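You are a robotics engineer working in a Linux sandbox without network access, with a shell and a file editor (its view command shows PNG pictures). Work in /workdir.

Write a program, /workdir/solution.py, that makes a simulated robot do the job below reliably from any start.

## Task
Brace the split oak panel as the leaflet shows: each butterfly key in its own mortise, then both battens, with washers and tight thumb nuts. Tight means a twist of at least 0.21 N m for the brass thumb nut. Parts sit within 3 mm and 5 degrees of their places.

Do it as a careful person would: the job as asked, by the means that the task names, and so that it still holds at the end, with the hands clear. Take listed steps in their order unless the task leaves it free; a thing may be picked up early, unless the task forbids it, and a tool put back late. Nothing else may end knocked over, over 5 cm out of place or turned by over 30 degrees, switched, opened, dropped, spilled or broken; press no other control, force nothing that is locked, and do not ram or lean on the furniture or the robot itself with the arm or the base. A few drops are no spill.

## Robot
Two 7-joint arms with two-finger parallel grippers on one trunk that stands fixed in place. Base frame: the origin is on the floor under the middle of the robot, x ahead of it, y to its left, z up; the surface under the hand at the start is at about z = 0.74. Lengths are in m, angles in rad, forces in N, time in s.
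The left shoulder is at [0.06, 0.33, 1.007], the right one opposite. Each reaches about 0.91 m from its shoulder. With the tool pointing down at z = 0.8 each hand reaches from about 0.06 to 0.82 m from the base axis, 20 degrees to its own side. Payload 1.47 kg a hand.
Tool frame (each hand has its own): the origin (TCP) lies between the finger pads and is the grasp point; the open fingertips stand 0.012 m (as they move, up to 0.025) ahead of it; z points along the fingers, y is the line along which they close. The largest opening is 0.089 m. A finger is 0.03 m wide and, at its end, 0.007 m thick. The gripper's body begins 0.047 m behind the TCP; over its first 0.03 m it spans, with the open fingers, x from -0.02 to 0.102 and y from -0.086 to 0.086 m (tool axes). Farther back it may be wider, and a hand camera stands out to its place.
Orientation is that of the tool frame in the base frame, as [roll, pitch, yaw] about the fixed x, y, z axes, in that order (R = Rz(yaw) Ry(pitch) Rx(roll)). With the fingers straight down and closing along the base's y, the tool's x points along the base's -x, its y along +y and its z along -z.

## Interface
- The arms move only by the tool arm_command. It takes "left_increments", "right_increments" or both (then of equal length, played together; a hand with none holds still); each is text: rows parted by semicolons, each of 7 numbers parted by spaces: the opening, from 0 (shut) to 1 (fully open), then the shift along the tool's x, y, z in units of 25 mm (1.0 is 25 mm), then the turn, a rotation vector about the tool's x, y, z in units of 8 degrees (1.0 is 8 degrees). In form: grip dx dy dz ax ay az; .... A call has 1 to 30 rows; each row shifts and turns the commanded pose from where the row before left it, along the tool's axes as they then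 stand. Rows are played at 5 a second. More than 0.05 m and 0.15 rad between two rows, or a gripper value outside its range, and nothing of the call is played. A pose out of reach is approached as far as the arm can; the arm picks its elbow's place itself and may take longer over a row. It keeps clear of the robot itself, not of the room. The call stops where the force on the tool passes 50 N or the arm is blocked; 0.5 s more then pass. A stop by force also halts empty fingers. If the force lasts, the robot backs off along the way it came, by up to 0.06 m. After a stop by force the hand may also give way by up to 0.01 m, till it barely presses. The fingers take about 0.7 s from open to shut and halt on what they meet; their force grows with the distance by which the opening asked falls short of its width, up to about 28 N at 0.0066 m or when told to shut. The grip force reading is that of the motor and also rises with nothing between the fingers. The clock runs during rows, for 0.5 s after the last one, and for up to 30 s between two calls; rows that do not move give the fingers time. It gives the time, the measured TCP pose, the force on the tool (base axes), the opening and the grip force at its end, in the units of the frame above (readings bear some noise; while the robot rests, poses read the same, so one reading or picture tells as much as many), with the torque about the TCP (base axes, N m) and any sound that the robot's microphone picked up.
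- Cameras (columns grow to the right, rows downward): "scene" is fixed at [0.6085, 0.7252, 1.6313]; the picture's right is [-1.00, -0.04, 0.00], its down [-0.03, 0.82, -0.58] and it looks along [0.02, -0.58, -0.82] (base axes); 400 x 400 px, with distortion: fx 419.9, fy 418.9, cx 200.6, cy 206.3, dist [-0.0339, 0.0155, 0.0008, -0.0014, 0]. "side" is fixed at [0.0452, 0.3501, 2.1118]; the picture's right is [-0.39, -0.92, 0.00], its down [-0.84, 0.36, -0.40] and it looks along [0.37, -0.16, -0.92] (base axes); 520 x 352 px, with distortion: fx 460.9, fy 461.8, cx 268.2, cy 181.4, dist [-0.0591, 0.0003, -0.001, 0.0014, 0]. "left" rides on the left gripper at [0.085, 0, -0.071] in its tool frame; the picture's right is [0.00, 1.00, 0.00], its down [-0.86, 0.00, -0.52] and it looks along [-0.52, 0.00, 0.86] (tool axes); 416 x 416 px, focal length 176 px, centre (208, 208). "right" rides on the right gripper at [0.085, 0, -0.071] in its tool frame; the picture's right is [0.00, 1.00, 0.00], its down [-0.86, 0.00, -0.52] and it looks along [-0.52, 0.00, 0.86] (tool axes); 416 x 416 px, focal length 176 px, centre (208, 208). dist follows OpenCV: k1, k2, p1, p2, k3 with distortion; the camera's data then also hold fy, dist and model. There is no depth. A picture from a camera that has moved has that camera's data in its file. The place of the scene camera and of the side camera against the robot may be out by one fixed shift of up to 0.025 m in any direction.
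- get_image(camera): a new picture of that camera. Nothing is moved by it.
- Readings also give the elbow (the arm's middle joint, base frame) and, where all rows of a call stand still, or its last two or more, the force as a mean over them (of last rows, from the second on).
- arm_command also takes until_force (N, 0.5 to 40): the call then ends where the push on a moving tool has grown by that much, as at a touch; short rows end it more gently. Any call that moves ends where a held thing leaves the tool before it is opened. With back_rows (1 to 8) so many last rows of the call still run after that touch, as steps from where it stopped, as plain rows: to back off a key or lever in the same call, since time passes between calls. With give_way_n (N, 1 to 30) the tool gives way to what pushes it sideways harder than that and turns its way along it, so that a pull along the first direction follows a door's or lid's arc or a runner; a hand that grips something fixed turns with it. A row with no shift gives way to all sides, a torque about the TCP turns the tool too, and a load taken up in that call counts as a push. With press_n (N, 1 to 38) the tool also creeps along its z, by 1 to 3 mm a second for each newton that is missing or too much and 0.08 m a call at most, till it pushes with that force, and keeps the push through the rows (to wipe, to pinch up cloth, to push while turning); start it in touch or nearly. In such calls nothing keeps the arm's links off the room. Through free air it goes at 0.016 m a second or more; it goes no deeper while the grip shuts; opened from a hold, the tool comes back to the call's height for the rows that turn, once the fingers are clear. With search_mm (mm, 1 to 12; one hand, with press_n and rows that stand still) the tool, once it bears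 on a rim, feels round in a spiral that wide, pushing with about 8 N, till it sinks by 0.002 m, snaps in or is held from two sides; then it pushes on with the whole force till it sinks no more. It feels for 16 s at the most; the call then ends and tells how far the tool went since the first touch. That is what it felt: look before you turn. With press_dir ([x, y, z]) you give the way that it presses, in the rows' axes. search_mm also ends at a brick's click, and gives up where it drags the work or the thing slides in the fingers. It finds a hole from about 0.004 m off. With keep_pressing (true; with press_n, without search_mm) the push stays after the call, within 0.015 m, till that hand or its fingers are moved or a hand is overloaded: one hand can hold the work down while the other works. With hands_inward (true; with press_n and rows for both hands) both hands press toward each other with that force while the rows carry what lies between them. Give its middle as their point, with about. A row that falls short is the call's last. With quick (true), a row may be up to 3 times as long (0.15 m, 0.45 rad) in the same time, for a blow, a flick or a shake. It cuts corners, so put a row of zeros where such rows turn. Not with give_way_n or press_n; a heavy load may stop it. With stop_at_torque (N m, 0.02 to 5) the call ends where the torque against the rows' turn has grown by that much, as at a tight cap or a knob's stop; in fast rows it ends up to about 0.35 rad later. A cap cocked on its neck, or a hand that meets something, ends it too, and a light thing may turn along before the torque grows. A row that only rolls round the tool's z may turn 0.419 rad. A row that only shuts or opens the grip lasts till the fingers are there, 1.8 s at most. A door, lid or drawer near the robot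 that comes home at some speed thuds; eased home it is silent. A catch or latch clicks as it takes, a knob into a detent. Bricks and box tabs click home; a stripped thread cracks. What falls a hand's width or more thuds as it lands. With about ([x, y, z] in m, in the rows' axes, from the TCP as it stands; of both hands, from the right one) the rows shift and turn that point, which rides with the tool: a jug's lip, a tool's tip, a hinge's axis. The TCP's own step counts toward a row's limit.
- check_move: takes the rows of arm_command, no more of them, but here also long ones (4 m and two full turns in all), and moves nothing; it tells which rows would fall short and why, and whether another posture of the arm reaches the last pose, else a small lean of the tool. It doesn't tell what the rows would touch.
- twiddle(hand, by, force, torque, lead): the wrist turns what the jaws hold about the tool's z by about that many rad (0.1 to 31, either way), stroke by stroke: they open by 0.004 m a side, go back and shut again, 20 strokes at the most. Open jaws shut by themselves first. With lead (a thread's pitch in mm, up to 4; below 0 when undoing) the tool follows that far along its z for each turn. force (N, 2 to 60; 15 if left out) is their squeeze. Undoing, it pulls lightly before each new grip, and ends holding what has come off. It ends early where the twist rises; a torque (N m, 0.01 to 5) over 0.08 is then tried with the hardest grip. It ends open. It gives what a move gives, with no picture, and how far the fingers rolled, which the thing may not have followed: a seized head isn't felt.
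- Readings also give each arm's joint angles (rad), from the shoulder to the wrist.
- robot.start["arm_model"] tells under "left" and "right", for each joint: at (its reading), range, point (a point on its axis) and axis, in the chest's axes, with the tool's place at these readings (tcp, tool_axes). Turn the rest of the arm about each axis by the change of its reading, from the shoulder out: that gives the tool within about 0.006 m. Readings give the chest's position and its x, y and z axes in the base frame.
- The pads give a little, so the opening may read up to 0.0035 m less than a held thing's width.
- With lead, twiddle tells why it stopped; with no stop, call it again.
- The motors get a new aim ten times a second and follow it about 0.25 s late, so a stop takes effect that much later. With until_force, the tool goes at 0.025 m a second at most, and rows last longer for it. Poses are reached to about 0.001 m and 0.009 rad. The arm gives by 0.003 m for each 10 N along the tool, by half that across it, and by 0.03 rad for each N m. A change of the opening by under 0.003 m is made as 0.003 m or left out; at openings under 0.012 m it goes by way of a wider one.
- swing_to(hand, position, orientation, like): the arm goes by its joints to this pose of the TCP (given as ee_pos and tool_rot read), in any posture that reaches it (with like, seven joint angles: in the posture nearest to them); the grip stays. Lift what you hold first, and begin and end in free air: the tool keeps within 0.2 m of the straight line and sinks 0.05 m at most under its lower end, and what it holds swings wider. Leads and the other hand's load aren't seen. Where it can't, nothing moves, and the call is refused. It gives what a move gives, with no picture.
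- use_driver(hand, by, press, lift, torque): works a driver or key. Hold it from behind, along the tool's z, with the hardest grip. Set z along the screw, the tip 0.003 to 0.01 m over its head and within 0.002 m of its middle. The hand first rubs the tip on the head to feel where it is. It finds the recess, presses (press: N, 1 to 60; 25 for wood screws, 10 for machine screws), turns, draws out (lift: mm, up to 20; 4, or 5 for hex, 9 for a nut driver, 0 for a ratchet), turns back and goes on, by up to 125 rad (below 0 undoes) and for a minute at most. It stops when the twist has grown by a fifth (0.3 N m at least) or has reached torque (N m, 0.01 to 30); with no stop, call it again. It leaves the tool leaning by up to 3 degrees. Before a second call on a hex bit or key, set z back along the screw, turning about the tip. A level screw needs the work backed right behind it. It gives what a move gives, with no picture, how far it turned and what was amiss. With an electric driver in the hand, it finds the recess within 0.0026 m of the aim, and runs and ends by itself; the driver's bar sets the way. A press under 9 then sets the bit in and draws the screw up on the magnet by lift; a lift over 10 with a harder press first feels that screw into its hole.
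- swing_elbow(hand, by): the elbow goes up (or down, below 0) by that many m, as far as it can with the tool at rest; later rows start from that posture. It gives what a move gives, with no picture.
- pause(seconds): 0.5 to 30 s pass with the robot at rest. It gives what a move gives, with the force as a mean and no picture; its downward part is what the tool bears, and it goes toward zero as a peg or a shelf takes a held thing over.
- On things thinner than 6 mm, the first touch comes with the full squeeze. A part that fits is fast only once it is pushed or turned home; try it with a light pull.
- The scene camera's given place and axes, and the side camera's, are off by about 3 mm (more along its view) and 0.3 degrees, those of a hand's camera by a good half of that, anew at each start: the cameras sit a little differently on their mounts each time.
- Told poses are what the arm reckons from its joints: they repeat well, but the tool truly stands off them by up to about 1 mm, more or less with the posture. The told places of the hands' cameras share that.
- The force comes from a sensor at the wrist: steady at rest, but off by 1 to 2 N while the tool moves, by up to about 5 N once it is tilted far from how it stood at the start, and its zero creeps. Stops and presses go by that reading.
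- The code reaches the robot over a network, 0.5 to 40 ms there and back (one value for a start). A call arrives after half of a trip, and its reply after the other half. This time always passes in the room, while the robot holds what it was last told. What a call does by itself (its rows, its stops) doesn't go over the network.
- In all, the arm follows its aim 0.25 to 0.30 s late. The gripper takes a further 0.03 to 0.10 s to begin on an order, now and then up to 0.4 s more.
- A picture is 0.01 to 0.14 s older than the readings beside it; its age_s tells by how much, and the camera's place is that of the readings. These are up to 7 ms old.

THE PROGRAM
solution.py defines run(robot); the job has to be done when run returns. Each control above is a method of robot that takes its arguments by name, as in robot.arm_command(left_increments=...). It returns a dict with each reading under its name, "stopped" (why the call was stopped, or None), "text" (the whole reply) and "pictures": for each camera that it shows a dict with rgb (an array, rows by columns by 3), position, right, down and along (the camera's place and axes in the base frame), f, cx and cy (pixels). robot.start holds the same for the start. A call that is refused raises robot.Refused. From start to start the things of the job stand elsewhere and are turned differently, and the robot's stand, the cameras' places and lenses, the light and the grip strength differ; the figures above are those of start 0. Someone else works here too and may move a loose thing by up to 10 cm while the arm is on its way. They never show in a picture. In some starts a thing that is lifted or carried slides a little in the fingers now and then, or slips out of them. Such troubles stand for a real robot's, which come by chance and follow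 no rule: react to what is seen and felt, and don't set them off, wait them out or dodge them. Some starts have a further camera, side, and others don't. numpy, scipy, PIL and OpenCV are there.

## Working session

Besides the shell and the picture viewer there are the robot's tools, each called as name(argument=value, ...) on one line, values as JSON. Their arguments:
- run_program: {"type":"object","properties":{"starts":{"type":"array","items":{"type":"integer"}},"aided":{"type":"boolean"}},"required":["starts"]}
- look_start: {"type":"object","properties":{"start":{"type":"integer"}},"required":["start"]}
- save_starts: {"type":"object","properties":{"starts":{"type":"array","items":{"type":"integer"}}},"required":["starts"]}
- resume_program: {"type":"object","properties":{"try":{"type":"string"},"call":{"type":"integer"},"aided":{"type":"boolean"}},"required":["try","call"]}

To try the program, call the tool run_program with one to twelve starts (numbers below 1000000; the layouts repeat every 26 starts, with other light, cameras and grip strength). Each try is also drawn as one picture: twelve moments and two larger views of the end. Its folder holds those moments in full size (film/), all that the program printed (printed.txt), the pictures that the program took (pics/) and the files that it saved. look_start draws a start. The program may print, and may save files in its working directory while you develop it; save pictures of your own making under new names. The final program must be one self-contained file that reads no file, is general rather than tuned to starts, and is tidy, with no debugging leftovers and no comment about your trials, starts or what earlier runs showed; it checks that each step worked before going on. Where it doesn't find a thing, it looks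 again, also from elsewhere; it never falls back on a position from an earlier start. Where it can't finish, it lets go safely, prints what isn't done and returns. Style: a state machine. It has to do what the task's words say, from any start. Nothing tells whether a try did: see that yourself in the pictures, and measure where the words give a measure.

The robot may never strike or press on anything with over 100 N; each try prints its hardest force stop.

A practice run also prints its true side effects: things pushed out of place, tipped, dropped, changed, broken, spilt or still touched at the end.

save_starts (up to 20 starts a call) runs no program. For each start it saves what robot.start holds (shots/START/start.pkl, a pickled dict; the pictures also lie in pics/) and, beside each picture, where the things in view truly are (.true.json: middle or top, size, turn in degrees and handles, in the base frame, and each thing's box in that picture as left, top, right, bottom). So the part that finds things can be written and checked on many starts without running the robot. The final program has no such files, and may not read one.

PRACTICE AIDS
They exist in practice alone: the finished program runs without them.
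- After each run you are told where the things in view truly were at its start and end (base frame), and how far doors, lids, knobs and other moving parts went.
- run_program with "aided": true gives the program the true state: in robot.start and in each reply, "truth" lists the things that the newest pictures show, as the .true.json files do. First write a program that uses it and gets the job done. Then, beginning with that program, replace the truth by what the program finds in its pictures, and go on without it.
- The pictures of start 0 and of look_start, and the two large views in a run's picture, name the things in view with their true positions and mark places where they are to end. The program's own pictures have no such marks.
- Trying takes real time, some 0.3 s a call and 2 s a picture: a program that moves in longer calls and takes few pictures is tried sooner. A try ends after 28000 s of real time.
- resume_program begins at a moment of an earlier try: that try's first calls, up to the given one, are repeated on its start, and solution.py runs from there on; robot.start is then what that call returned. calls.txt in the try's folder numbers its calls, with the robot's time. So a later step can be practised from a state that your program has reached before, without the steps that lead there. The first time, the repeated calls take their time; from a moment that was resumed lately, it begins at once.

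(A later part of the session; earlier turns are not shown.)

```bash
cd /workdir && cat src/a_head.py src/b_view.py
```

```text
"""Brace the split oak panel: butterfly keys, battens, washers, thumb nuts.

Lengths are in metres and angles in radians. A pose is a 4 x 4 matrix. A part's own frame has
its origin in the middle of the part's underside, z up and x along its length.
"""
import copy
import math
from dataclasses import dataclass
from enum import Enum, auto
from functools import cached_property, lru_cache
from itertools import product

import cv2
import numpy as np
from scipy.spatial.transform import Rotation

# --------------------------------------------------------------------------- the kit

TABLE_Z = 0.74
PANEL_SIZE = (0.200, 0.340)         # across and along the split
PANEL_HEIGHT = 0.030                # its top over the table
CRADLE_MARGIN = 0.013               # the mat and the corner blocks round the panel
MAT_HEIGHT, BLOCK_HEIGHT, BLOCK_LENGTH = 0.004, 0.015, 0.047
STUD_HEIGHT = 0.038
STUD_X, STUD_Y = 0.068, 0.086
MORTISE_DEPTH = 0.009
MORTISE_PLAY = np.array([0.0010, 0.0013, 0.0010])
NUT_LEAD_IN = 0.006                 # a nut slides this far down its stud before the thread takes
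THREAD_PITCH_MM = 1.0
TIGHT = 0.21                        # N m
LEAFLET_WIDTH, LEAFLET_DEPTH, LEAFLET_HEIGHT = 0.418, 0.20, 0.27
LEAFLET_LEAN = 0.152                # its ridge stands this far behind its front edge


@dataclass(frozen=True)
class Shape:
    name: str
    kind: str
    length: float
    width: float
    height: float
    waist: float = 0.0
    bore: float = 0.0

    @property
    def round(self):
        return self.kind in ("washer", "nut")


KEYS = (Shape("extra large key", "key", 0.075, 0.0305, 0.022, waist=0.0128),
        Shape("medium key", "key", 0.053, 0.0240, 0.022, waist=0.0106),
        Shape("large key", "key", 0.064, 0.0273, 0.022, waist=0.0117),
        Shape("small key", "key", 0.042, 0.0207, 0.022, waist=0.0091))
MORTISE_Y = dict(zip(KEYS, (-0.138, -0.030, 0.028, 0.138)))
BATTEN = Shape("batten", "batten", 0.190, 0.026, 0.018, bore=0.0075)
WASHER = Shape("washer", "washer", 0.024, 0.024, 0.008, bore=0.007)
NUT = Shape("thumb nut", "nut", 0.028, 0.028, 0.016, bore=0.006)


# --------------------------------------------------------------------------- geometry

def pose(position=(0.0, 0.0, 0.0), turn=(0.0, 0.0, 0.0)):
    result = np.eye(4)
    result[:3, :3] = Rotation.from_rotvec(turn).as_matrix()
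    result[:3, 3] = position
    return result


def flat(x, y, z, yaw=0.0):
    return pose((x, y, z), (0.0, 0.0, yaw))


def raised(frame, by):
    return flat(0.0, 0.0, by) @ frame


def apply(frame, points):
    return points @ frame[:3, :3].T + frame[:3, 3]


def heading(frame):
    return math.atan2(frame[1, 0], frame[0, 0])


def wrap(angle, period=2 * math.pi):
    return (angle + period / 2) % period - period / 2


def unit(vectors):
    return vectors / (np.linalg.norm(vectors, axis=-1, keepdims=True) + 1e-12)


def ramp(values, low, high):
    return np.clip((values - low) / (high - low), 0.0, 1.0)


def at_height(points, z):
    return np.column_stack([points, np.full(len(points), z)])


def rectangle(length, width):
    return np.array([[-1, -1], [1, -1], [1, 1], [-1, 1]]) * [length / 2, width / 2]


def bow_tie(length, width, waist):
    return np.array([[-length, -width], [0, -waist], [length, -width],
                     [length, width], [0, waist], [-length, width]]) / 2


def circle(diameter, corners=32):
    angles = np.arange(corners) * 2 * math.pi / corners
    return np.column_stack([np.cos(angles), np.sin(angles)]) * diameter / 2


def outline(shape):
    """The part's outline from above, counter-clockwise."""
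    if shape.round:
        return circle(shape.length)
    if shape.kind == "key":
        return bow_tie(shape.length, shape.width, shape.waist)
    return rectangle(shape.length, shape.width)


def bores(shape):
    """The middles of the part's holes."""
    return {"key": [], "batten": [(-STUD_X, 0.0), (STUD_X, 0.0)]}.get(shape.kind, [(0.0, 0.0)])


def mortise(key):
    return bow_tie(*(np.array([key.length, key.width, key.waist]) + MORTISE_PLAY)) + [0.0, MORTISE_Y[key]]


def along_edges(polygon, z, spacing, margin=0.0):
    """Points on a polygon's sides, and the side's outward normal at each."""
    points, normals = [], []
    for a, b in zip(polygon, np.roll(polygon, -1, axis=0)):
        length = np.linalg.norm(b - a)
        count = max(1, round((length - 2 * margin) / spacing))
        shares = (margin + (np.arange(count) + 0.5) / count * (length - 2 * margin)) / length
        points.append(a + shares[:, None] * (b - a))
        normals.append(np.tile([b[1] - a[1], a[0] - b[0]], (count, 1)) / length)
    return at_height(np.concatenate(points), z), at_height(np.concatenate(normals), 0.0)


def box_corners(x, y, z):
    return np.array([[a, b, c] for a in x for b in y for c in z])


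# --------------------------------------------------------------------------- the robot's build

SHOULDER = {"left": np.array([0.06, 0.33, 1.007]), "right": np.array([0.06, -0.33, 1.007])}
SIDE = {"left": 1, "right": -1}
WRIST_BACK, WRIST_OFFSET = 0.247, 0.076     # the wrist's centre behind the TCP and beside its axis
WRIST_NEAREST, WRIST_REACH = 0.21, 0.632    # from the shoulder, short of a folded and of a stretched arm
MAX_OPENING = 0.089
FINGER_HALF_WIDTH = 0.0155


def fingertip(opening):
    """How far the fingertips stand ahead of the TCP: they swing on 55 mm links."""
    sine = (opening / 2 - 0.0085) / 0.055
    return 0.0254 - 0.055 * (1 - math.sqrt(1 - sine * sine))


def finger_blocks(opening):
    """Convex pieces of both fingers and their links, as corner points in the tool frame."""
    tip, inner = fingertip(opening), opening / 2
    width = (-FINGER_HALF_WIDTH, FINGER_HALF_WIDTH)
    blocks = []
    for side in (-1, 1):
        def section(y0, y1, z):
            return box_corners(width, (side * y0, side * y1), (z,))
        blocks.append(np.vstack([section(inner, inner + 0.007, tip), section(inner, inner + 0.008, tip - 0.017)]))
        blocks.append(np.vstack([section(inner, inner + 0.012, tip - 0.017), section(inner, inner + 0.018, tip - 0.045)]))
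        blocks.append(np.vstack([section(inner, inner + 0.018, tip - 0.045), section(inner, inner + 0.044, tip - 0.070)]))
    return blocks


BODY_BLOCKS = [box_corners((-0.028, 0.035), (-0.046, 0.046), (-0.047, -0.085)),     # palm
               box_corners((-0.060, 0.045), (-0.050, 0.050), (-0.085, -0.300)),     # wrist
               box_corners((0.060, 0.115), (-0.022, 0.022), (-0.047, -0.100))]      # camera
# --------------------------------------------------------------------------- pictures

CAMERA_MOUNT = np.array([[0.0, -0.8558, -0.5173, 0.085],      # a hand camera in its tool frame
                         [1.0, 0.0, 0.0, 0.0],
                         [0.0, -0.5173, 0.8558, -0.071],
                         [0.0, 0.0, 0.0, 1.0]])
GRIPPER_BODY_ROW = 340      # below this row a hand camera sees only its own gripper
TINTS = np.array([[1 / 3, 1, 0.5], [1 / 3, -1, 0.5], [1 / 3, 0, -1]], np.float32)  # light, red, yellow


class View:
    """A picture from a hand camera, with the tool's pose at that moment."""

    def __init__(self, picture, tool, opening, mount=CAMERA_MOUNT):
        self.rgb = np.asarray(picture["rgb"], np.float32)
        self.focal = picture["f"]
        self.centre = np.array([picture["cx"], picture["cy"]]) - 0.5
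        self.tool, self.opening, self.mount = tool, opening, mount
        self.tint = np.log(cv2.GaussianBlur(self.rgb, (0, 0), 0.6) + 6.0) @ TINTS
        self.clear = np.zeros(self.rgb.shape[:2], np.uint8)
        self.clear[2:GRIPPER_BODY_ROW, 2:-2] = 1
        for block in finger_blocks(opening):
            self.hide(apply(tool, block))

    @property
    def camera(self):
        return self.tool @ self.mount

    @cached_property
    def ground(self):
        """The prevailing tint round each pixel. Hidden pixels go alternately high and low, so they cancel."""
        scale, offset = np.float32([40, 250, 120]), np.float32([0, 100, 90])
        code = np.clip(self.tint * scale + offset, 1, 254).astype(np.uint8)
        rows, columns = np.nonzero(self.clear == 0)
        code[rows, columns] = ((rows + columns) % 2 * 255)[:, None]
        return (cv2.medianBlur(code, 81) + np.float32(0.5) - offset) / scale

    def project(self, points, camera=None):
        camera = self.camera if camera is None else camera
        local = (points - camera[:3, 3]) @ camera[:3, :3]
        return self.centre + self.focal * local[..., :2] / np.maximum(local[..., 2:], 1e-3)

    def hide(self, points):
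        """Rule out the pixels covered by a convex thing with these corners."""
        pixels = np.clip(self.project(points), -3000, 3000)
        cv2.fillConvexPoly(self.clear, cv2.convexHull(np.round(pixels).astype(np.int32)), 0)

    def without(self, bodies):
        """The same view with these convex things ruled out."""
        other = copy.copy(self)
        other.clear = self.clear.copy()
        other.__dict__.pop("ground", None)
        for corners in bodies:
            other.hide(corners)
        return other

    def sample(self, image, pixels, method=cv2.INTER_LINEAR):
        pixels = np.clip(pixels, -9, 9999).astype(np.float32)
        return cv2.remap(image, pixels.reshape(len(pixels), -1, 2), None, method).reshape(
            pixels.shape[:-1] + image.shape[2:])

    def sees(self, points):
        return self.sample(self.clear, self.project(points), cv2.INTER_NEAREST) > 0

    def from_above(self, image, grid, z):
        """An image laid on the level plane z, cell by cell, and which of the cells are in view."""
        pixels = self.project(grid.points(z))
        return self.sample(image, pixels), self.sample(self.clear, pixels, cv2.INTER_NEAREST) > 0


@dataclass(frozen=True)
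class Grid:
    """Square cells over the table: rows go along x, columns along y."""
    x: float
    y: float
    rows: int
    columns: int
    cell: float

    @classmethod
    def around(cls, centre, half_x, half_y, cell):
        return cls(centre[0] - half_x, centre[1] - half_y,
                   round(2 * half_x / cell) + 1, round(2 * half_y / cell) + 1, cell)

    def points(self, z):
        x, y = np.meshgrid(self.x + self.cell * np.arange(self.rows),
                           self.y + self.cell * np.arange(self.columns), indexing="ij")
        return np.stack([x, y, np.full_like(x, z)], axis=-1)

    def place(self, row, column):
        return np.array([self.x + row * self.cell, self.y + column * self.cell])

    def index(self, points):
        return (points[..., :2] - [self.x, self.y]) / self.cell

    def values(self, image, points):
        rows, columns = np.moveaxis(np.round(self.index(points)).astype(int), -1, 0)
        return image[np.clip(rows, 0, self.rows - 1), np.clip(columns, 0, self.columns - 1)]

    def paint(self, polygons, value=1.0, image=None):
        image = np.zeros((self.rows, self.columns), np.float32) if image is None else image
        for polygon in polygons:
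            corners = np.round(self.index(polygon)[:, ::-1] * 16).astype(np.int32)
            cv2.fillPoly(image, [corners], float(value), shift=4)
        return image


def turned(polygon, yaw):
    return polygon @ flat(0, 0, 0, yaw)[:2, :2].T


# --------------------------------------------------------------------------- fitting edges

@dataclass
class Edges:
    """Short pieces of a thing's edges in its own frame; normals point from light to dark if `signed`."""
    points: np.ndarray
    normals: np.ndarray
    spacing: float
    signed: bool = False
    lower: np.ndarray = False       # pieces under a side face, which show only where it faces the camera


def find_edges(view, edges, frame, reach):
    """Look across each edge piece, `reach` pixels each way, for the sharpest change of colour.

    Returns the pixels found, the edge normals in the picture and how sharp each change is.
    """
    points, normals = apply(frame, edges.points), edges.normals @ frame[:3, :3].T
    tangents = np.cross(frame[:3, 2], normals)
    middle = view.project(points)
    along = view.project(points + tangents * edges.spacing / 2) - middle
    across = unit(along[:, ::-1] * [1, -1])
    across *= np.sign(np.sum(across * (view.project(points + normals * 1e-3) - middle), axis=1))[:, None]
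    step, lag = 0.25, 4
    offsets = np.arange(-reach - step * (lag + 1), reach + step * (lag + 1.5), step)
    pixels = (middle[:, None, None] + offsets[:, None, None] * across[:, None, None]
              + np.linspace(-0.8, 0.8, 5)[:, None] * along[:, None, None])
    profile = np.sqrt(np.maximum(view.sample(view.rgb, pixels, cv2.INTER_CUBIC).mean(axis=2), 1.0))
    change = profile[:, :-2 * lag] - profile[:, 2 * lag:]
    if edges.signed:
        sharpness = change @ [0.8, 0.6, -0.2]
    else:
        grey = change.mean(axis=2, keepdims=True)
        sharpness = np.sqrt(3 * grey[..., 0] ** 2 + 6 * np.sum((change - grey) ** 2, axis=2))
    offsets = offsets[lag:-lag]
    best = np.argmax(sharpness[:, 1:-1] * (1 - 0.3 * (offsets[1:-1] / reach) ** 2), axis=1) + 1
    before, peak, after = (sharpness[np.arange(len(best)), best + k] for k in (-1, 0, 1))
    bend = np.minimum(before - 2 * peak + after, -1e-6)
    found = offsets[best] + step * np.clip((before - after) / (2 * bend), -1, 1)
    usable = view.sample(view.clear, middle[:, None] + np.array([-2.0, 0.0, 2.0])[:, None] * across[:, None],
                         cv2.INTER_NEAREST).all(axis=1)
    usable &= ~(edges.lower & (np.sum(unit(view.camera[:3, 3] - points) * normals, axis=1) < 0.15))
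    return middle + found[:, None] * across, across, np.where(usable, np.maximum(peak, 1e-3), 0.0)


def solve(residuals, values, spread, rounds=4):
    """Robust Gauss-Newton. `residuals` gives pixel errors and their weights; `spread` holds values near 0."""
    for _ in range(rounds):
        errors, weights = residuals(values)
        slopes = np.column_stack([(residuals(values + 1e-5 * axis)[0] - errors) / 1e-5
                                  for axis in np.eye(len(values))])
        scale = max(0.4, 1.5 * np.median(np.abs(errors[weights > 0]))) if np.any(weights > 0) else 1.0
        weights = weights / (1 + (errors / scale) ** 2) ** 2 / scale ** 2
        values = values - np.linalg.solve(slopes.T @ (slopes * weights[:, None]) + np.diag(spread ** -2.0),
                                          slopes.T @ (weights * errors) + values / spread ** 2)
    return values


def edge_weights(sharpness, faint):
    return np.where(sharpness > faint, np.minimum(sharpness / (4 * faint), 1.0), 0.0)


@dataclass
class Fit:
    frame: np.ndarray
    match: float        # the share of the edges in view that lie where the fit puts them
    seen: float         # the share of the edges that is in view


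def fit_pose(views, edges, frame, spread, reaches, faint=0.25, in_hand=False):
    """Move `frame`, within `spread` (shifts and turns in its own axes), till its edges meet the pictures'.

    The frame of a thing `in_hand` is given in the tool's frame.
    """
    def frames(v):
        return [(view.tool if in_hand else np.eye(4)) @ frame @ pose(v[:3], v[3:]) for view in views]

    def residuals(v):
        return np.concatenate([np.sum((view.project(apply(there, edges.points)) - pixels) * across, axis=1)
                               for view, there, (pixels, across, _) in zip(views, frames(v), found)]), weights

    values = np.zeros(6)
    for turn, reach in enumerate((*reaches, 3.0)):
        found = [find_edges(view, edges, there, reach) for view, there in zip(views, frames(values))]
        sharpness = np.concatenate([each[2] for each in found])
        weights = edge_weights(sharpness, faint)
        if turn < len(reaches):
            values = solve(residuals, values, np.array(spread, float))
    good = (np.abs(residuals(values)[0]) < 1.0) & (sharpness > faint)
    return Fit(frame @ pose(values[:3], values[3:]), good.sum() / max(np.sum(sharpness > 0), 1),
               float(np.mean(sharpness > 0)))
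```

```bash
cd /workdir && cat src/c_panel.py src/d_parts.py
```

```text
# --------------------------------------------------------------------------- the panel

def panel_edges(open_mortises):
    """The panel's rim and its empty mortises, in a frame on the middle of its top."""
    points, normals = along_edges(rectangle(*PANEL_SIZE), 0.0, 0.006, margin=0.045)
    for key in open_mortises:
        more, outward = along_edges(mortise(key), 0.0, 0.005, margin=0.002)
        points, normals = np.vstack([points, more]), np.vstack([normals, -outward])
    return Edges(points, normals, 0.005, signed=True)


def studs(panel):
    """A level frame on the top of each stud."""
    return [panel @ flat(sx * STUD_X, sy * STUD_Y, STUD_HEIGHT) for sy in (-1, 1) for sx in (1, -1)]


def find_panel(view):
    """Search a picture for the oak board with its four mortises; its frame, or None."""
    grid = Grid.around((0.60, 0.10), 0.50, 0.70, 0.004)
    z = TABLE_Z + PANEL_HEIGHT
    warmth, seen = view.from_above(view.rgb[..., 0] - view.rgb[..., 2], grid, z)
    low, high = np.percentile(warmth[seen], [40, 98])
    oak = np.where(seen, np.clip((warmth - (low + high) / 2) / (high - low) * 4, -1, 1), 0).astype(np.float32)
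    patch = Grid.around((0, 0), 0.24, 0.24, grid.cell)
    guesses = []
    for yaw in np.radians(np.arange(-90, 90, 3)):
        template = patch.paint([turned(rectangle(*np.add(PANEL_SIZE, 0.07)), yaw)], -1.0)
        patch.paint([turned(rectangle(*PANEL_SIZE), yaw)], 1.0, template)
        patch.paint([turned(mortise(key), yaw) for key in KEYS], -1.0, template)
        _, score, _, (column, row) = cv2.minMaxLoc(cv2.filter2D(oak, -1, template, borderType=cv2.BORDER_CONSTANT))
        guesses.append((score, yaw, *grid.place(row, column)))
    _, yaw, x, y = max(guesses)
    fits = [fit_pose([view], panel_edges(KEYS), flat(x, y, z, yaw + turn), (0.01, 0.01, 0.003, 0.004, 0.004, 0.05),
                     (6, 4, 2.5), faint=0.6) for turn in (0.0, math.pi)]
    best = max(fits, key=lambda fit: fit.match)
    if best.match < 0.8 or best.seen < 0.5:
        return None
    return flat(*best.frame[:3, 3], heading(best.frame))


def calibrate(views, panel, open_mortises):
    """Fit the camera's true mount and the panel's frame to pictures taken at different wrist angles."""
    edges = panel_edges(open_mortises)
    spread = np.array([0.003] * 3 + [0.006] * 3 + [0.01, 0.01, 0.003, 0.05, 1.0])
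    values = np.zeros(11)      # the mount's error, the panel's shift and turn, and how far edges look displaced

    def unpack(v):
        return CAMERA_MOUNT @ pose(v[:3], v[3:6]), panel @ flat(*v[6:10])

    for reach in (7, 4, 2.5):
        mount, frame = unpack(values)
        for view in views:
            view.mount = mount
        found = [find_edges(view, edges, frame, reach) for view in views]
        weights = np.concatenate([edge_weights(sharpness, 0.6) for _, _, sharpness in found])

        def residuals(v):
            mount, frame = unpack(v)
            points = apply(frame, edges.points)
            return np.concatenate([np.sum((view.project(points, view.tool @ mount) - pixels) * across, axis=1)
                                   for view, (pixels, across, _) in zip(views, found)]) + v[10], weights

        values = solve(residuals, values, spread)
    errors = np.abs(residuals(values)[0][weights > 0])
    if len(errors) < 150 or np.median(errors) > 0.6:
        return None
    return unpack(values)


def panel_corners(panel, margin=0.0):
    rim = rectangle(*np.add(PANEL_SIZE, 2 * margin))
    return apply(panel, np.vstack([at_height(rim, 0.0), at_height(rim, -PANEL_HEIGHT)]))


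# --------------------------------------------------------------------------- the leaflet

def leaflet_corners(leaflet):
    """The leaflet stands like a tent; its frame lies mid-way along its front edge, x pointing into it."""
    width = (-LEAFLET_WIDTH / 2, LEAFLET_WIDTH / 2)
    return apply(leaflet, np.vstack([box_corners((0.0, LEAFLET_DEPTH), width, (0.0,)),
                                     box_corners((LEAFLET_LEAN,), width, (LEAFLET_HEIGHT,))]))


def find_leaflet(views, panel):
    """Search for the long white edge where the leaflet meets the table; its frame, or None."""
    grid = Grid.around(panel[:2, 3], 0.5, 0.5, 0.003)
    total, count = 0.0, 0.01
    for view in views:
        light, seen = view.from_above(view.rgb[..., 2], grid, TABLE_Z)
        white = ramp(light / np.percentile(light[seen], 30), 1.8, 2.6)
        total, count = total + np.where(seen, 2 * white - 1, 0), count + seen
    white = (total / count).astype(np.float32)
    patch = Grid.around((0, 0), 0.27, 0.27, grid.cell)
    guesses = []
    for yaw in np.radians(np.arange(-30, 31)):
        front = patch.paint([turned(rectangle(0.03, LEAFLET_WIDTH + 0.08), yaw)])
        paper = patch.paint([turned(rectangle(0.015, LEAFLET_WIDTH) + [0.0075, 0.0], yaw)])
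        template = paper / paper.sum() - front * (1 - paper) / np.sum(front * (1 - paper))
        _, score, _, (column, row) = cv2.minMaxLoc(cv2.filter2D(white, -1, template, borderType=cv2.BORDER_CONSTANT))
        guesses.append((score, yaw, *grid.place(row, column)))
    score, yaw, x, y = max(guesses)
    return flat(x, y, TABLE_Z, yaw) @ flat(-grid.cell, 0.0, 0.0) if score > 1.0 else None
# --------------------------------------------------------------------------- the loose parts

@dataclass(eq=False)
class Part:
    shape: Shape
    frame: np.ndarray
    score: float = 0.0

    @property
    def position(self):
        return self.frame[:2, 3]

    @property
    def footprint(self):
        return apply(self.frame, at_height(outline(self.shape), 0.0))[:, :2]


def likeness(kind, contrast):
    """How well a tint, taken against the ground round it, suits the top of a part of this kind."""
    light, red, yellow = np.moveaxis(contrast, -1, 0)
    if kind == "key":
        return (ramp(red + 0.3 * light, 0.02, 0.07) * ramp(light, 0.65, 0.45)
                * ramp(red, 0.45, 0.3) * ramp(yellow, 0.5, 0.35))
    if kind == "batten":
        return ramp(light, 0.2, 0.45) * ramp(yellow, 0.5, 0.35) * ramp(yellow, -0.1, 0.0)
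    if kind == "washer":
        return ramp(light, 0.35, 0.7) * ramp(yellow, 0.0, -0.08)
    return ramp(yellow + 0.5 * light, 0.3, 0.5) * ramp(yellow, -0.1, 0.03) * ramp(red, 0.45, 0.3)


def evidence(views, kind, grid, z):
    """Blend the views on the plane z: likeness, and the edges' directions as doubled angles."""
    total, weights = np.zeros((grid.rows, grid.columns, 3), np.float32), 0.0
    for view in views:
        tint, seen = view.from_above(view.tint, grid, z)
        ground, _ = view.from_above(view.ground, grid, z)
        down, across = (cv2.Sobel(tint * np.float32([1, 2, 0.7]), -1, *order, scale=1 / 8) for order in ((0, 1), (1, 0)))
        a, b, c = (np.sum(p * q, axis=2) for p, q in ((down, down), (down, across), (across, across)))
        strength = a + c + (grid.cell * 9) ** 2
        rays = unit(grid.points(z) - view.camera[:3, 3])
        weight = (cv2.erode(seen.astype(np.uint8), None) * rays[..., 2] ** 4).astype(np.float32)[..., None]
        total += weight * np.dstack([likeness(kind, tint - ground), (a - c) / strength, 2 * b / strength])
        weights = weights + weight
    return total / (weights + 0.01)


def template(shape, yaw, cell):
    """What `evidence` shows of a part's top: like inside and unlike round it, with edges between."""
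    reach = cell * math.ceil((math.hypot(shape.length, shape.width) / 2 + 0.008) / cell)
    fine = Grid.around((0, 0), reach + cell / 3, reach + cell / 3, cell / 3)
    top = fine.paint([turned(outline(shape), yaw)])
    fine.paint([turned(circle(shape.bore) + middle, yaw) for middle in bores(shape)], 0.0, top)
    solid = top.astype(np.uint8)
    depth = (cv2.distanceTransform(solid, cv2.DIST_L2, 5) - cv2.distanceTransform(1 - solid, cv2.DIST_L2, 5)) * fine.cell
    inside, outside = (depth > 0.001) & (depth < 0.008), (depth < -0.001) & (depth > -0.007)
    down, across = np.gradient(cv2.GaussianBlur(top, (0, 0), 1.5))
    slope = np.hypot(down, across) + 1e-9
    layers = np.dstack([inside / inside.sum() - outside / outside.sum(),
                        (down ** 2 - across ** 2) / slope / slope.sum(), 2 * down * across / slope / slope.sum()])
    return 9 * cv2.resize(layers.astype(np.float32), None, fx=1 / 3, fy=1 / 3, interpolation=cv2.INTER_AREA)


def match(views, shapes, grid, base=TABLE_Z):
    """Where parts of these shapes, all of one kind, may lie on the level `base`: best first, none overlapping."""
    layers = cv2.split(evidence(views, shapes[0].kind, grid, base + shapes[0].height))
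    found = []
    for shape in shapes:
        yaws = np.linspace(0, math.pi, 1 if shape.round else round(shape.length / grid.cell), endpoint=False)
        best, best_yaw = np.zeros_like(layers[0]), np.zeros_like(layers[0])
        for yaw in yaws:
            like, *edge = (cv2.filter2D(layer, -1, kernel, borderType=cv2.BORDER_CONSTANT)
                           for layer, kernel in zip(layers, cv2.split(template(shape, yaw, grid.cell))))
            score = np.sqrt(np.maximum(like, 0) * np.maximum(sum(edge), 0))
            best_yaw[score > best], best = yaw, np.maximum(score, best)
        for row, column in zip(*np.nonzero((best == cv2.dilate(best, np.ones((9, 9)))) & (best > 0.25))):
            found.append(Part(shape, flat(*grid.place(row, column), base, best_yaw[row, column]), best[row, column]))
    kept = []
    for part in sorted(found, key=lambda part: -part.score):
        if not any(overlap(part, other) for other in kept):
            kept.append(part)
    return kept


def overlap(part, other):
    hulls = [cv2.convexHull(np.float32(each.footprint * 1000)) for each in (part, other)]
    return cv2.intersectConvexConvex(*hulls)[0] > 0.15 * min(map(cv2.contourArea, hulls))


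def part_edges(shape):
    """The rim of a part's top, its bores, and the lower edges of its sides."""
    spacing = 0.0025 if shape.round else 0.004
    rim = circle(shape.length, 28) if shape.round else outline(shape)
    margin = 0.0 if shape.round else 0.002
    pieces = [along_edges(rim, 0.0, spacing, margin), along_edges(rim, shape.height, spacing, margin)]
    pieces += [along_edges(circle(shape.bore, 12)[::-1] + middle, shape.height, spacing) for middle in bores(shape)]
    points, normals = (np.vstack(column) for column in zip(*pieces))
    return Edges(points, normals, spacing * 0.7, lower=points[:, 2] == 0.0)


def solid(part, grow=0.0):
    """The corners of a convex body round a part."""
    rim = outline(part.shape)
    rim = rim + grow * np.sign(rim)
    return apply(part.frame, np.vstack([at_height(rim, 0.0), at_height(rim, part.shape.height)]))


def bare_table(views, panel, grid):
    """For each cell, how surely it shows the bare wood of the table that the panel lies on."""
    around = apply(panel, along_edges(rectangle(*np.add(PANEL_SIZE, 0.14)), -PANEL_HEIGHT, 0.004)[0])
    total, weights = 0.0, 0.02
    for view in views:
        samples = view.sample(view.ground, view.project(around))[view.sees(around)]
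        if len(samples) >= 20:
            tint, seen = view.from_above(view.tint, grid, TABLE_Z)
            bare = np.all(np.abs(tint - np.median(samples, axis=0)) < [0.55, 0.06, 0.13], axis=2)
            weight = seen * unit(grid.points(TABLE_Z) - view.camera[:3, 3])[..., 2] ** 4
            total, weights = total + weight * bare, weights + weight
    return cv2.medianBlur(np.float32(np.zeros((grid.rows, grid.columns)) + total / weights), 5)
```

```bash
cd /workdir && cat src/e_hands.py src/f_plan.py
```

```text
# --------------------------------------------------------------------------- the arms

FINGERS_DOWN = np.diag([-1.0, 1.0, -1.0, 1.0])
WRIST_TURN_LIMIT = 2.6
ROW_SHIFT, ROW_TURN = 0.025, math.radians(8)        # the units of a row


class Setback(Exception):
    """A step did not work out; the job looks again and carries on from what it finds."""


def tool_pose(position, yaw, tilt=0.0):
    """Fingers down, the camera's side facing yaw + pi; a tilt about the closing line raises the camera."""
    return flat(*position, yaw) @ FINGERS_DOWN @ pose(turn=(0.0, tilt, 0.0))


def yaw_and_lean(tool):
    """Split an orientation into a turn about the vertical and, after it, a lean about a level axis."""
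    axis = np.cross([0.0, 0.0, -1.0], tool[:3, 2])
    lean = unit(axis) * math.atan2(np.linalg.norm(axis), -tool[2, 2])
    return heading(pose(turn=-lean) @ tool @ FINGERS_DOWN), lean


def wrist(hand, tool):
    """The wrist's distance from the shoulder, and the last joint's turn from the middle of its range."""
    x, y, z = (tool[:3, 3] - SHOULDER[hand]) @ tool[:3, :3]
    return math.hypot(z - WRIST_BACK, math.hypot(x, y) - WRIST_OFFSET), math.atan2(y, x)


def in_reach(hand, tool, slack=0.0):
    distance, turn = wrist(hand, tool)
    return WRIST_NEAREST - 0.04 < distance < WRIST_REACH + slack and abs(turn) < WRIST_TURN_LIMIT + 10 * slack


def bearing(hand, point):
    return math.atan2(point[1] - SHOULDER[hand][1], point[0] - SHOULDER[hand][0])


def between(hand, start, goal, shift=0.04, turn=0.13, start_turn=None):
    """Poses on the straight way from start to goal; the wrist goes round the way its joint allows."""
    (yaw0, lean0), (yaw1, lean1) = yaw_and_lean(start), yaw_and_lean(goal)
    start_turn = wrist(hand, start)[1] if start_turn is None else start_turn
    expected = wrist(hand, goal)[1] - start_turn + bearing(hand, goal[:3, 3]) - bearing(hand, start[:3, 3])
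    swing = wrap(yaw1 - yaw0)
    if abs(swing) > 0.25:
        swing = expected + wrap(swing - expected)
    way = goal[:3, 3] - start[:3, 3]
    count = max(1, math.ceil(max(np.linalg.norm(way) / shift, math.hypot(swing, np.linalg.norm(lean1 - lean0)) / turn)))
    return [pose(start[:3, 3] + way * share, lean0 + (lean1 - lean0) * share) @ flat(0, 0, 0, yaw0 + swing * share)
            @ FINGERS_DOWN for share in np.arange(1, count + 1) / count]


class Hand:
    """One arm with its gripper and camera."""

    def __init__(self, robot, name, readings):
        self.robot, self.name, self.readings = robot, name, readings
        self.grip = min(1.0, self.opening / MAX_OPENING)
        self.mount = CAMERA_MOUNT
        self.held_width = 0.0
        self.held = None            # the part between the fingers, with its frame in the tool's

    def read(self, what):
        return np.array(self.readings[f"{self.name}_{what}"], float)

    @property
    def tool(self):
        return pose(self.read("ee_pos"), Rotation.from_euler("xyz", self.read("tool_rot")).as_rotvec())

    @property
    def opening(self):
        return float(self.read("grip_width"))

    @property
    def turn(self):
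        return SIDE[self.name] * self.read("joint angles")[6]

    def call(self, control, **arguments):
        try:
            reply = getattr(self.robot, control)(**arguments)
        except self.robot.Refused as refusal:
            raise Setback(f"{control} was refused: {refusal}") from refusal
        self.readings.update(reply)
        return reply

    def look(self):
        picture = self.call("get_image", camera=self.name)["pictures"][self.name]
        return View(picture, self.tool, self.opening, self.mount)

    def play(self, steps, **options):
        """Play steps (shift and turn in the tool's axes); why the arm stopped early, or None."""
        for first in range(0, len(steps), 30):
            rows = [[self.grip, *np.divide(step[:3], ROW_SHIFT), *np.divide(step[3:], ROW_TURN)]
                    for step in steps[first:first + 30]]
            text = ";".join(" ".join(f"{value:.5f}" for value in row) for row in rows)
            stopped = self.call("arm_command", **{f"{self.name}_increments": text}, **options)["stopped"]
            if stopped:
                return stopped
        return None

    def steps_through(self, goals):
        here, turn, steps = self.tool, self.turn, []
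        for goal in goals:
            for there in between(self.name, here, goal, start_turn=turn):
                step = np.linalg.inv(here) @ there
                steps.append(np.r_[step[:3, 3], Rotation.from_matrix(step[:3, :3]).as_rotvec()])
                here = there
            turn = None
        return steps

    def miss(self, goal):
        error = np.linalg.inv(self.tool) @ goal
        return np.linalg.norm(error[:3, 3]), Rotation.from_matrix(error[:3, :3]).magnitude()

    def go(self, *goals, opening=None):
        """Move through free air by way of these poses."""
        if opening is not None:
            self.grip = min(1.0, opening / MAX_OPENING)
        stopped = self.play(self.steps_through(goals))
        if not stopped and 0.005 < self.miss(goals[-1])[0] < 0.05:
            stopped = self.play(self.steps_through(goals[-1:]))
        distance, angle = self.miss(goals[-1])
        if stopped or distance > 0.008 or angle > 0.05:
            raise Setback(f"the {self.name} hand did not get where it was sent ({stopped or 'out of reach'})")

    def settle(self, goal, within=0.0003, tries=4):
        """Go to a pose close by and nudge till the tool stands over it; the joints move in small jumps."""
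        self.go(goal)
        for _ in range(tries):
            tool = self.tool
            error, twist = goal[:3, 3] - tool[:3, 3], Rotation.from_matrix(goal[:3, :3] @ tool[:3, :3].T).as_rotvec()
            if np.linalg.norm(error[:2]) < within and abs(error[2]) < 0.001 and abs(twist[2]) < 0.007:
                break
            self.play([0.6 * np.r_[error @ tool[:3, :3], twist @ tool[:3, :3]]])

    def feel(self, rise, force, shift=0.004):
        """Move straight up or down till something pushes back; whether something did."""
        count = max(1, math.ceil(abs(rise) / shift))
        step = np.r_[self.tool[2, :3] * rise / count, 0.0, 0.0, 0.0]
        touched = self.play([step] * count, until_force=force) is not None
        self.check_hold()
        return touched

    def check_hold(self):
        if self.held and abs(self.opening - self.held_width) > 0.003:
            raise Setback(f"the {self.held.shape.name} slipped from the {self.name} hand")

    def press(self, force, rows=4, **options):
        """Push straight down with this force."""
        return self.play([np.zeros(6)] * rows, press_n=force,
                         press_dir=[round(float(v), 4) for v in -self.tool[2, :3]], **options)

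    def open_to(self, opening):
        self.grip = min(1.0, opening / MAX_OPENING)
        self.play([np.zeros(6)])


def overhead(hand, spot, height):
    """A pose whose camera looks down on a spot of the table from this height, with the fingers out of the way."""
    yaw = bearing(hand, spot)
    for tilt, outward in ((0.54, 0.0), (0.35, 0.0), (0.15, 0.0), (0.0, 0.03), (0.0, 0.08), (0.0, 0.13)):
        tool = tool_pose((0.0, 0.0, 0.0), yaw + math.pi, tilt)
        tool[:3, 3] = apply(flat(*spot[:2], TABLE_Z + height, yaw), np.array([outward, 0.0, 0.0])) - (tool @ CAMERA_MOUNT)[:3, 3]
        if wrist(hand, tool)[0] > WRIST_NEAREST:
            break
    return tool
# --------------------------------------------------------------------------- room to move

WORK_AREA = Grid.around((0.60, 0.10), 0.50, 0.80, 0.002)
MARGINS = (0.002, 0.004, 0.008, 0.014)


def filled(blocks, spacing):
    """Points all through six-sided blocks, each given by its eight corners."""
    clouds = []
    for block in blocks:
        cloud = block.reshape(2, 2, 2, 3)
        for axis in range(3):
            low, high = np.take(cloud, 0, axis), np.take(cloud, 1, axis)
            count = 1 + math.ceil(np.linalg.norm(high - low, axis=-1).max() / spacing)
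            cloud = np.linspace(low, high, count, axis=axis)
        clouds.append(cloud.reshape(-1, 3))
    return np.vstack(clouds)


@lru_cache(maxsize=None)
def finger_points(opening_mm):
    return filled(finger_blocks(opening_mm / 1000), 0.008)


BODY_POINTS = filled(BODY_BLOCKS, 0.02)


def underside(shape):
    return filled([box_corners(*np.outer((shape.length, shape.width, 0.0), (-0.5, 0.5)))], 0.008)


class Relief:
    """How high things stand over each cell of the work area."""

    def __init__(self, panel, leaflet, parts, bare):
        self.bare = bare
        heights = np.full((WORK_AREA.rows, WORK_AREA.columns), TABLE_Z, np.float32)
        mat = rectangle(*np.add(PANEL_SIZE, 2 * CRADLE_MARGIN))
        bodies = [panel_corners(panel)[:4], apply(panel, at_height(mat, MAT_HEIGHT - PANEL_HEIGHT))]
        bodies += [apply(panel, at_height(rectangle(BLOCK_LENGTH, BLOCK_LENGTH) + corner - np.sign(corner) * BLOCK_LENGTH / 2,
                                          BLOCK_HEIGHT - PANEL_HEIGHT)) for corner in mat]
        bodies += [apply(stud, at_height(circle(0.007), 0.0)) for stud in studs(panel)]
        bodies += [apply(part.frame, at_height(outline(part.shape), part.shape.height)) for part in parts]
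        for top in sorted(bodies, key=lambda top: top[:, 2].max()):
            WORK_AREA.paint([top], top[:, 2].max(), heights)
        if leaflet is not None:
            x, y, _ = np.moveaxis(apply(np.linalg.inv(leaflet), WORK_AREA.points(TABLE_Z)), -1, 0)
            tent = ramp(x, -0.006, LEAFLET_LEAN - 0.006) * LEAFLET_HEIGHT * (np.abs(y) < LEAFLET_WIDTH / 2 + 0.005)
            wall = x > LEAFLET_DEPTH + 0.005        # the leaflet stands with its back to a wall
            heights = np.maximum(heights, TABLE_Z + tent + wall).astype(np.float32)
        self.heights, self.grown = heights, {}

    def over(self, points, margin):
        """How far each point is above the highest thing within the margin round it."""
        if margin not in self.grown:
            size = 2 * round(margin / WORK_AREA.cell) + 1
            self.grown[margin] = cv2.dilate(self.heights, cv2.getStructuringElement(cv2.MORPH_ELLIPSE, (size, size)))
        return points[:, 2] - WORK_AREA.values(self.grown[margin], points)

    def crowding(self, tool, opening):
        """The cost of the things round the gripper at this pose; endless where it would touch one."""
        fingers, body = apply(tool, finger_points(round(opening * 1000))), apply(tool, BODY_POINTS)
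        cost = 0.0
        for margin, price in zip(MARGINS, (math.inf, 0.5, 0.15, 0.04)):
            if self.over(fingers, margin).min() < 0.0 or self.over(body, 2 * margin + 0.004).min() < 0.006:
                cost = price
                break
        low = fingers[fingers[:, 2] < TABLE_Z + 0.02]
        return cost + (0.5 * np.mean(1 - WORK_AREA.values(self.bare, low)) if len(low) else 0.0)

    def headroom(self, tool, points):
        """How far the tool has to rise for these points of it to pass well over everything."""
        places = apply(tool, points)
        foreign = TABLE_Z + 0.02 * (1 - WORK_AREA.values(self.bare, places)) - places[:, 2]
        return 0.015 + max(-self.over(places, 0.02).min(), foreign.max())

    def route(self, hand, goal, opening):
        """Poses that take a hand up, across and down to the goal, no higher than they need to be."""
        points = [finger_points(round(width * 1000)) for width in (hand.opening, opening)] + [BODY_POINTS]
        if hand.held:
            points.append(apply(hand.held.frame, underside(hand.held.shape)))
        points, start, routes = np.vstack(points), hand.tool, []
        stride = 0.025 if hand.held else 0.04
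        straight = between(hand.name, start, goal, 0.01, start_turn=hand.turn)
        for back in (0.0, 0.07, 0.14, 0.22):
            via = flat(-back, 0.0, 0.0) @ straight[len(straight) // 2]
            path = [start, *between(hand.name, start, via, stride, start_turn=hand.turn),
                    *between(hand.name, via, goal, stride)]
            level = max(tool[2, 3] + self.headroom(tool, points) for tool in path)
            path = [raised(tool, max(level - tool[2, 3], 0.0)) for tool in path]
            distances = [wrist(hand.name, tool)[0] for tool in path]
            strain = max(max(distances) - WRIST_REACH, WRIST_NEAREST - min(distances), 0.0)
            routes.append((6 * level + back + 20 * strain, path))
        return min(routes, key=lambda route: route[0])[1] + [goal]

    def free_spots(self, radius):
        """Places on the bare table with this much room round them."""
        free = (self.bare > 0.5) & (self.heights < TABLE_Z + 0.001)
        room = cv2.distanceTransform(free.astype(np.uint8), cv2.DIST_L2, 5) * WORK_AREA.cell
        return WORK_AREA.points(TABLE_Z)[::10, ::10][room[::10, ::10] > radius]


# --------------------------------------------------------------------------- grips

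TILTS = (0.0, 0.07, -0.07, 0.14, -0.14, 0.21, 0.30, -0.25, 0.40, 0.50, 0.60, 0.70, 0.80, 0.90)
ROLLS = (0.0, 0.12, -0.12, 0.24, -0.24)
FITTING_TILT = 0.15         # a part is fitted with the tool at least this upright
HOVER = 0.05


@dataclass(frozen=True)
class Hold:
    """A way to hold a part, in the part's frame."""
    yaw: float
    width: float
    tip: float              # the height of the fingers' lowest corner
    edge: float             # the most that a tilted fingertip may rise at the part's middle
    along: float = 0.0
    fits: bool = True       # whether the part can be fitted while held so

    def tool(self, tilt, roll=0.0):
        """The tool's pose: tilted about its closing line, then rolled about the level line across it."""
        sign = 1 if tilt >= 0 else -1
        slope = abs(math.tan(tilt)) + 1e-6
        inset = min(FINGER_HALF_WIDTH * math.cos(tilt), (self.edge - self.tip) * (1 / slope - slope) / 2)
        tip = self.tip if roll == 0 else 0.002 + (self.width / 2 + 0.016) * abs(roll)
        corner = flat(self.along, 0.0, tip, self.yaw) @ pose((sign * inset, 0.0, 0.0), (roll, 0.0, 0.0))
        return corner @ tool_pose((0.0, 0.0, 0.0), 0.0, tilt) @ pose((sign * FINGER_HALF_WIDTH, 0.0, -fingertip(self.width)))


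def holds(shape):
    if shape.round:
        tip, edge = (0.0012, 0.006) if shape is WASHER else (0.003, 0.013)
        return [Hold(yaw, shape.width, tip, edge) for yaw in np.radians(np.arange(0, 360, 15))]
    if shape is BATTEN:
        return [Hold(yaw, shape.width, 0.005, 0.016, along, abs(along) < 0.03)
                for yaw in (0.0, math.pi) for along in (0.0, -0.02, 0.02, -0.05, 0.05)]
    across = shape.waist + (shape.width - shape.waist) * FINGER_HALF_WIDTH / (shape.length / 2)
    return [hold for yaw in (0.0, math.pi) for hold in (
        Hold(yaw + math.pi / 2, shape.length, 0.012, 0.020),
        Hold(yaw + math.pi / 2, shape.length, 0.004, 0.018, fits=False),
        Hold(yaw, across, 0.004, 0.018, fits=False))]


def same_ways(shape, frame):
    """The frames in which a part looks just as it does in this one."""
    turns = np.radians(np.arange(0, 360, 15 if shape.round else 180))
    return [frame @ flat(0.0, 0.0, 0.0, turn) for turn in turns]


def posture_cost(name, tool):
    """Endless out of reach; else it grows toward the limits of the arm."""
    if not (in_reach(name, tool) and in_reach(name, raised(tool, HOVER), slack=0.006)):
        return math.inf
    distance, turn = wrist(name, tool)
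    return 0.15 * float(ramp(distance, WRIST_REACH - 0.03, WRIST_REACH)) + 0.03 * abs(turn) + 0.2 * max(abs(turn) - 2.0, 0.0)


def best_landing(name, shape, held, frames, relief, opening):
    """The cheapest of these frames to set a part down in, held so in the tool's frame: (cost, frame)."""
    options = [(math.inf, None)]
    for frame in frames:
        tool = frame @ np.linalg.inv(held)
        cost = posture_cost(name, tool)
        if cost < min(option[0] for option in options):
            options.append((cost + relief.crowding(tool, opening), frame))
    return min(options, key=lambda option: option[0])


@dataclass
class Grip:
    hand: str
    hold: Hold
    tilt: float
    roll: float
    opening: float          # of the fingers as they go down round the part
    cost: float
    place: object = None    # where the part goes straight to; without one it is first set down in easy reach


def best_grip(part, relief, places, panel, names=tuple(SIDE)):
    """The cheapest way to pick a part up, for one of these places if it can go there at once; or None."""
    best = Grip("", None, 0.0, 0.0, 0.0, math.inf)
    for roll, tilt, name, hold in product((0.0,) if part.shape.round else ROLLS, TILTS, names, holds(part.shape)):
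        direct = hold.fits and roll == 0 and abs(tilt) < FITTING_TILT
        cost = abs(tilt) + abs(roll) * (1.5 + 20 * hold.width) + 4 * abs(hold.along) + 10 * hold.tip * (not direct)
        if cost + (not direct) >= best.cost:
            continue
        tool = part.frame @ hold.tool(tilt, roll)
        cost += posture_cost(name, tool)
        if cost + (not direct) >= best.cost:
            continue
        openings = [min(hold.width + play, MAX_OPENING) for play in (0.018, 0.011, 0.007)]
        crowding, opening = min((relief.crowding(tool, opening) + price, opening)
                                for opening, price in zip(openings, (0.0, 0.2, 0.7)))
        options = [(1.0, None)]
        if direct and cost + crowding < best.cost:
            options += [(best_landing(name, part.shape, np.linalg.inv(hold.tool(tilt)),
                                      same_ways(part.shape, panel @ place.seat), relief,
                                      hold.width + RELEASE)[0] + place.price(name, panel), place)
                        for place in places]
        onward, place = min(options, key=lambda option: option[0])
        if cost + crowding + onward < best.cost:
            best = Grip(name, hold, tilt, roll, opening, cost + crowding + onward, place)
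    return best if best.cost < math.inf else None


RELEASE = 0.010             # how much the fingers open to let go


# --------------------------------------------------------------------------- the leaflet's steps

@dataclass(eq=False)
class Place:
    """Where a part belongs, in the panel's frame."""
    name: str
    shape: Shape
    seat: np.ndarray        # the part's frame once it is home
    entry: float            # its height over the seat when it first meets the mortise's rim or the stud
    slide: float = 0.0      # its height over the seat when it has been pushed as far as it goes
    done: bool = False
    tries: int = 0

    def price(self, name, panel):
        """A nut has to be turned with the tool upright, which takes more reach than setting it on."""
        if self.shape is not NUT:
            return 0.0
        x, y, z = (panel @ self.seat)[:3, 3]
        return posture_cost(name, tool_pose((x, y, z + 0.03), bearing(name, (x, y)) + math.pi))


def leaflet_steps():
    sides = {"first": -1, "second": 1}
    corners = {f"{end} stud of the {side} batten": (sx * STUD_X, sy * STUD_Y)
               for side, sy in sides.items() for end, sx in (("far", 1), ("near", -1))}
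    on_washer = BATTEN.height + WASHER.height
    return [[Place(key.name, key, flat(0.0, MORTISE_Y[key], -MORTISE_DEPTH), MORTISE_DEPTH) for key in KEYS],
            [Place(f"{side} batten", BATTEN, flat(0.0, sy * STUD_Y, 0.0), STUD_HEIGHT) for side, sy in sides.items()],
            [Place(f"washer on the {name}", WASHER, flat(*xy, BATTEN.height), STUD_HEIGHT - BATTEN.height)
             for name, xy in corners.items()],
            [Place(f"thumb nut on the {name}", NUT, flat(*xy, on_washer), STUD_HEIGHT - on_washer,
                   STUD_HEIGHT - on_washer - NUT_LEAD_IN) for name, xy in corners.items()]]
```

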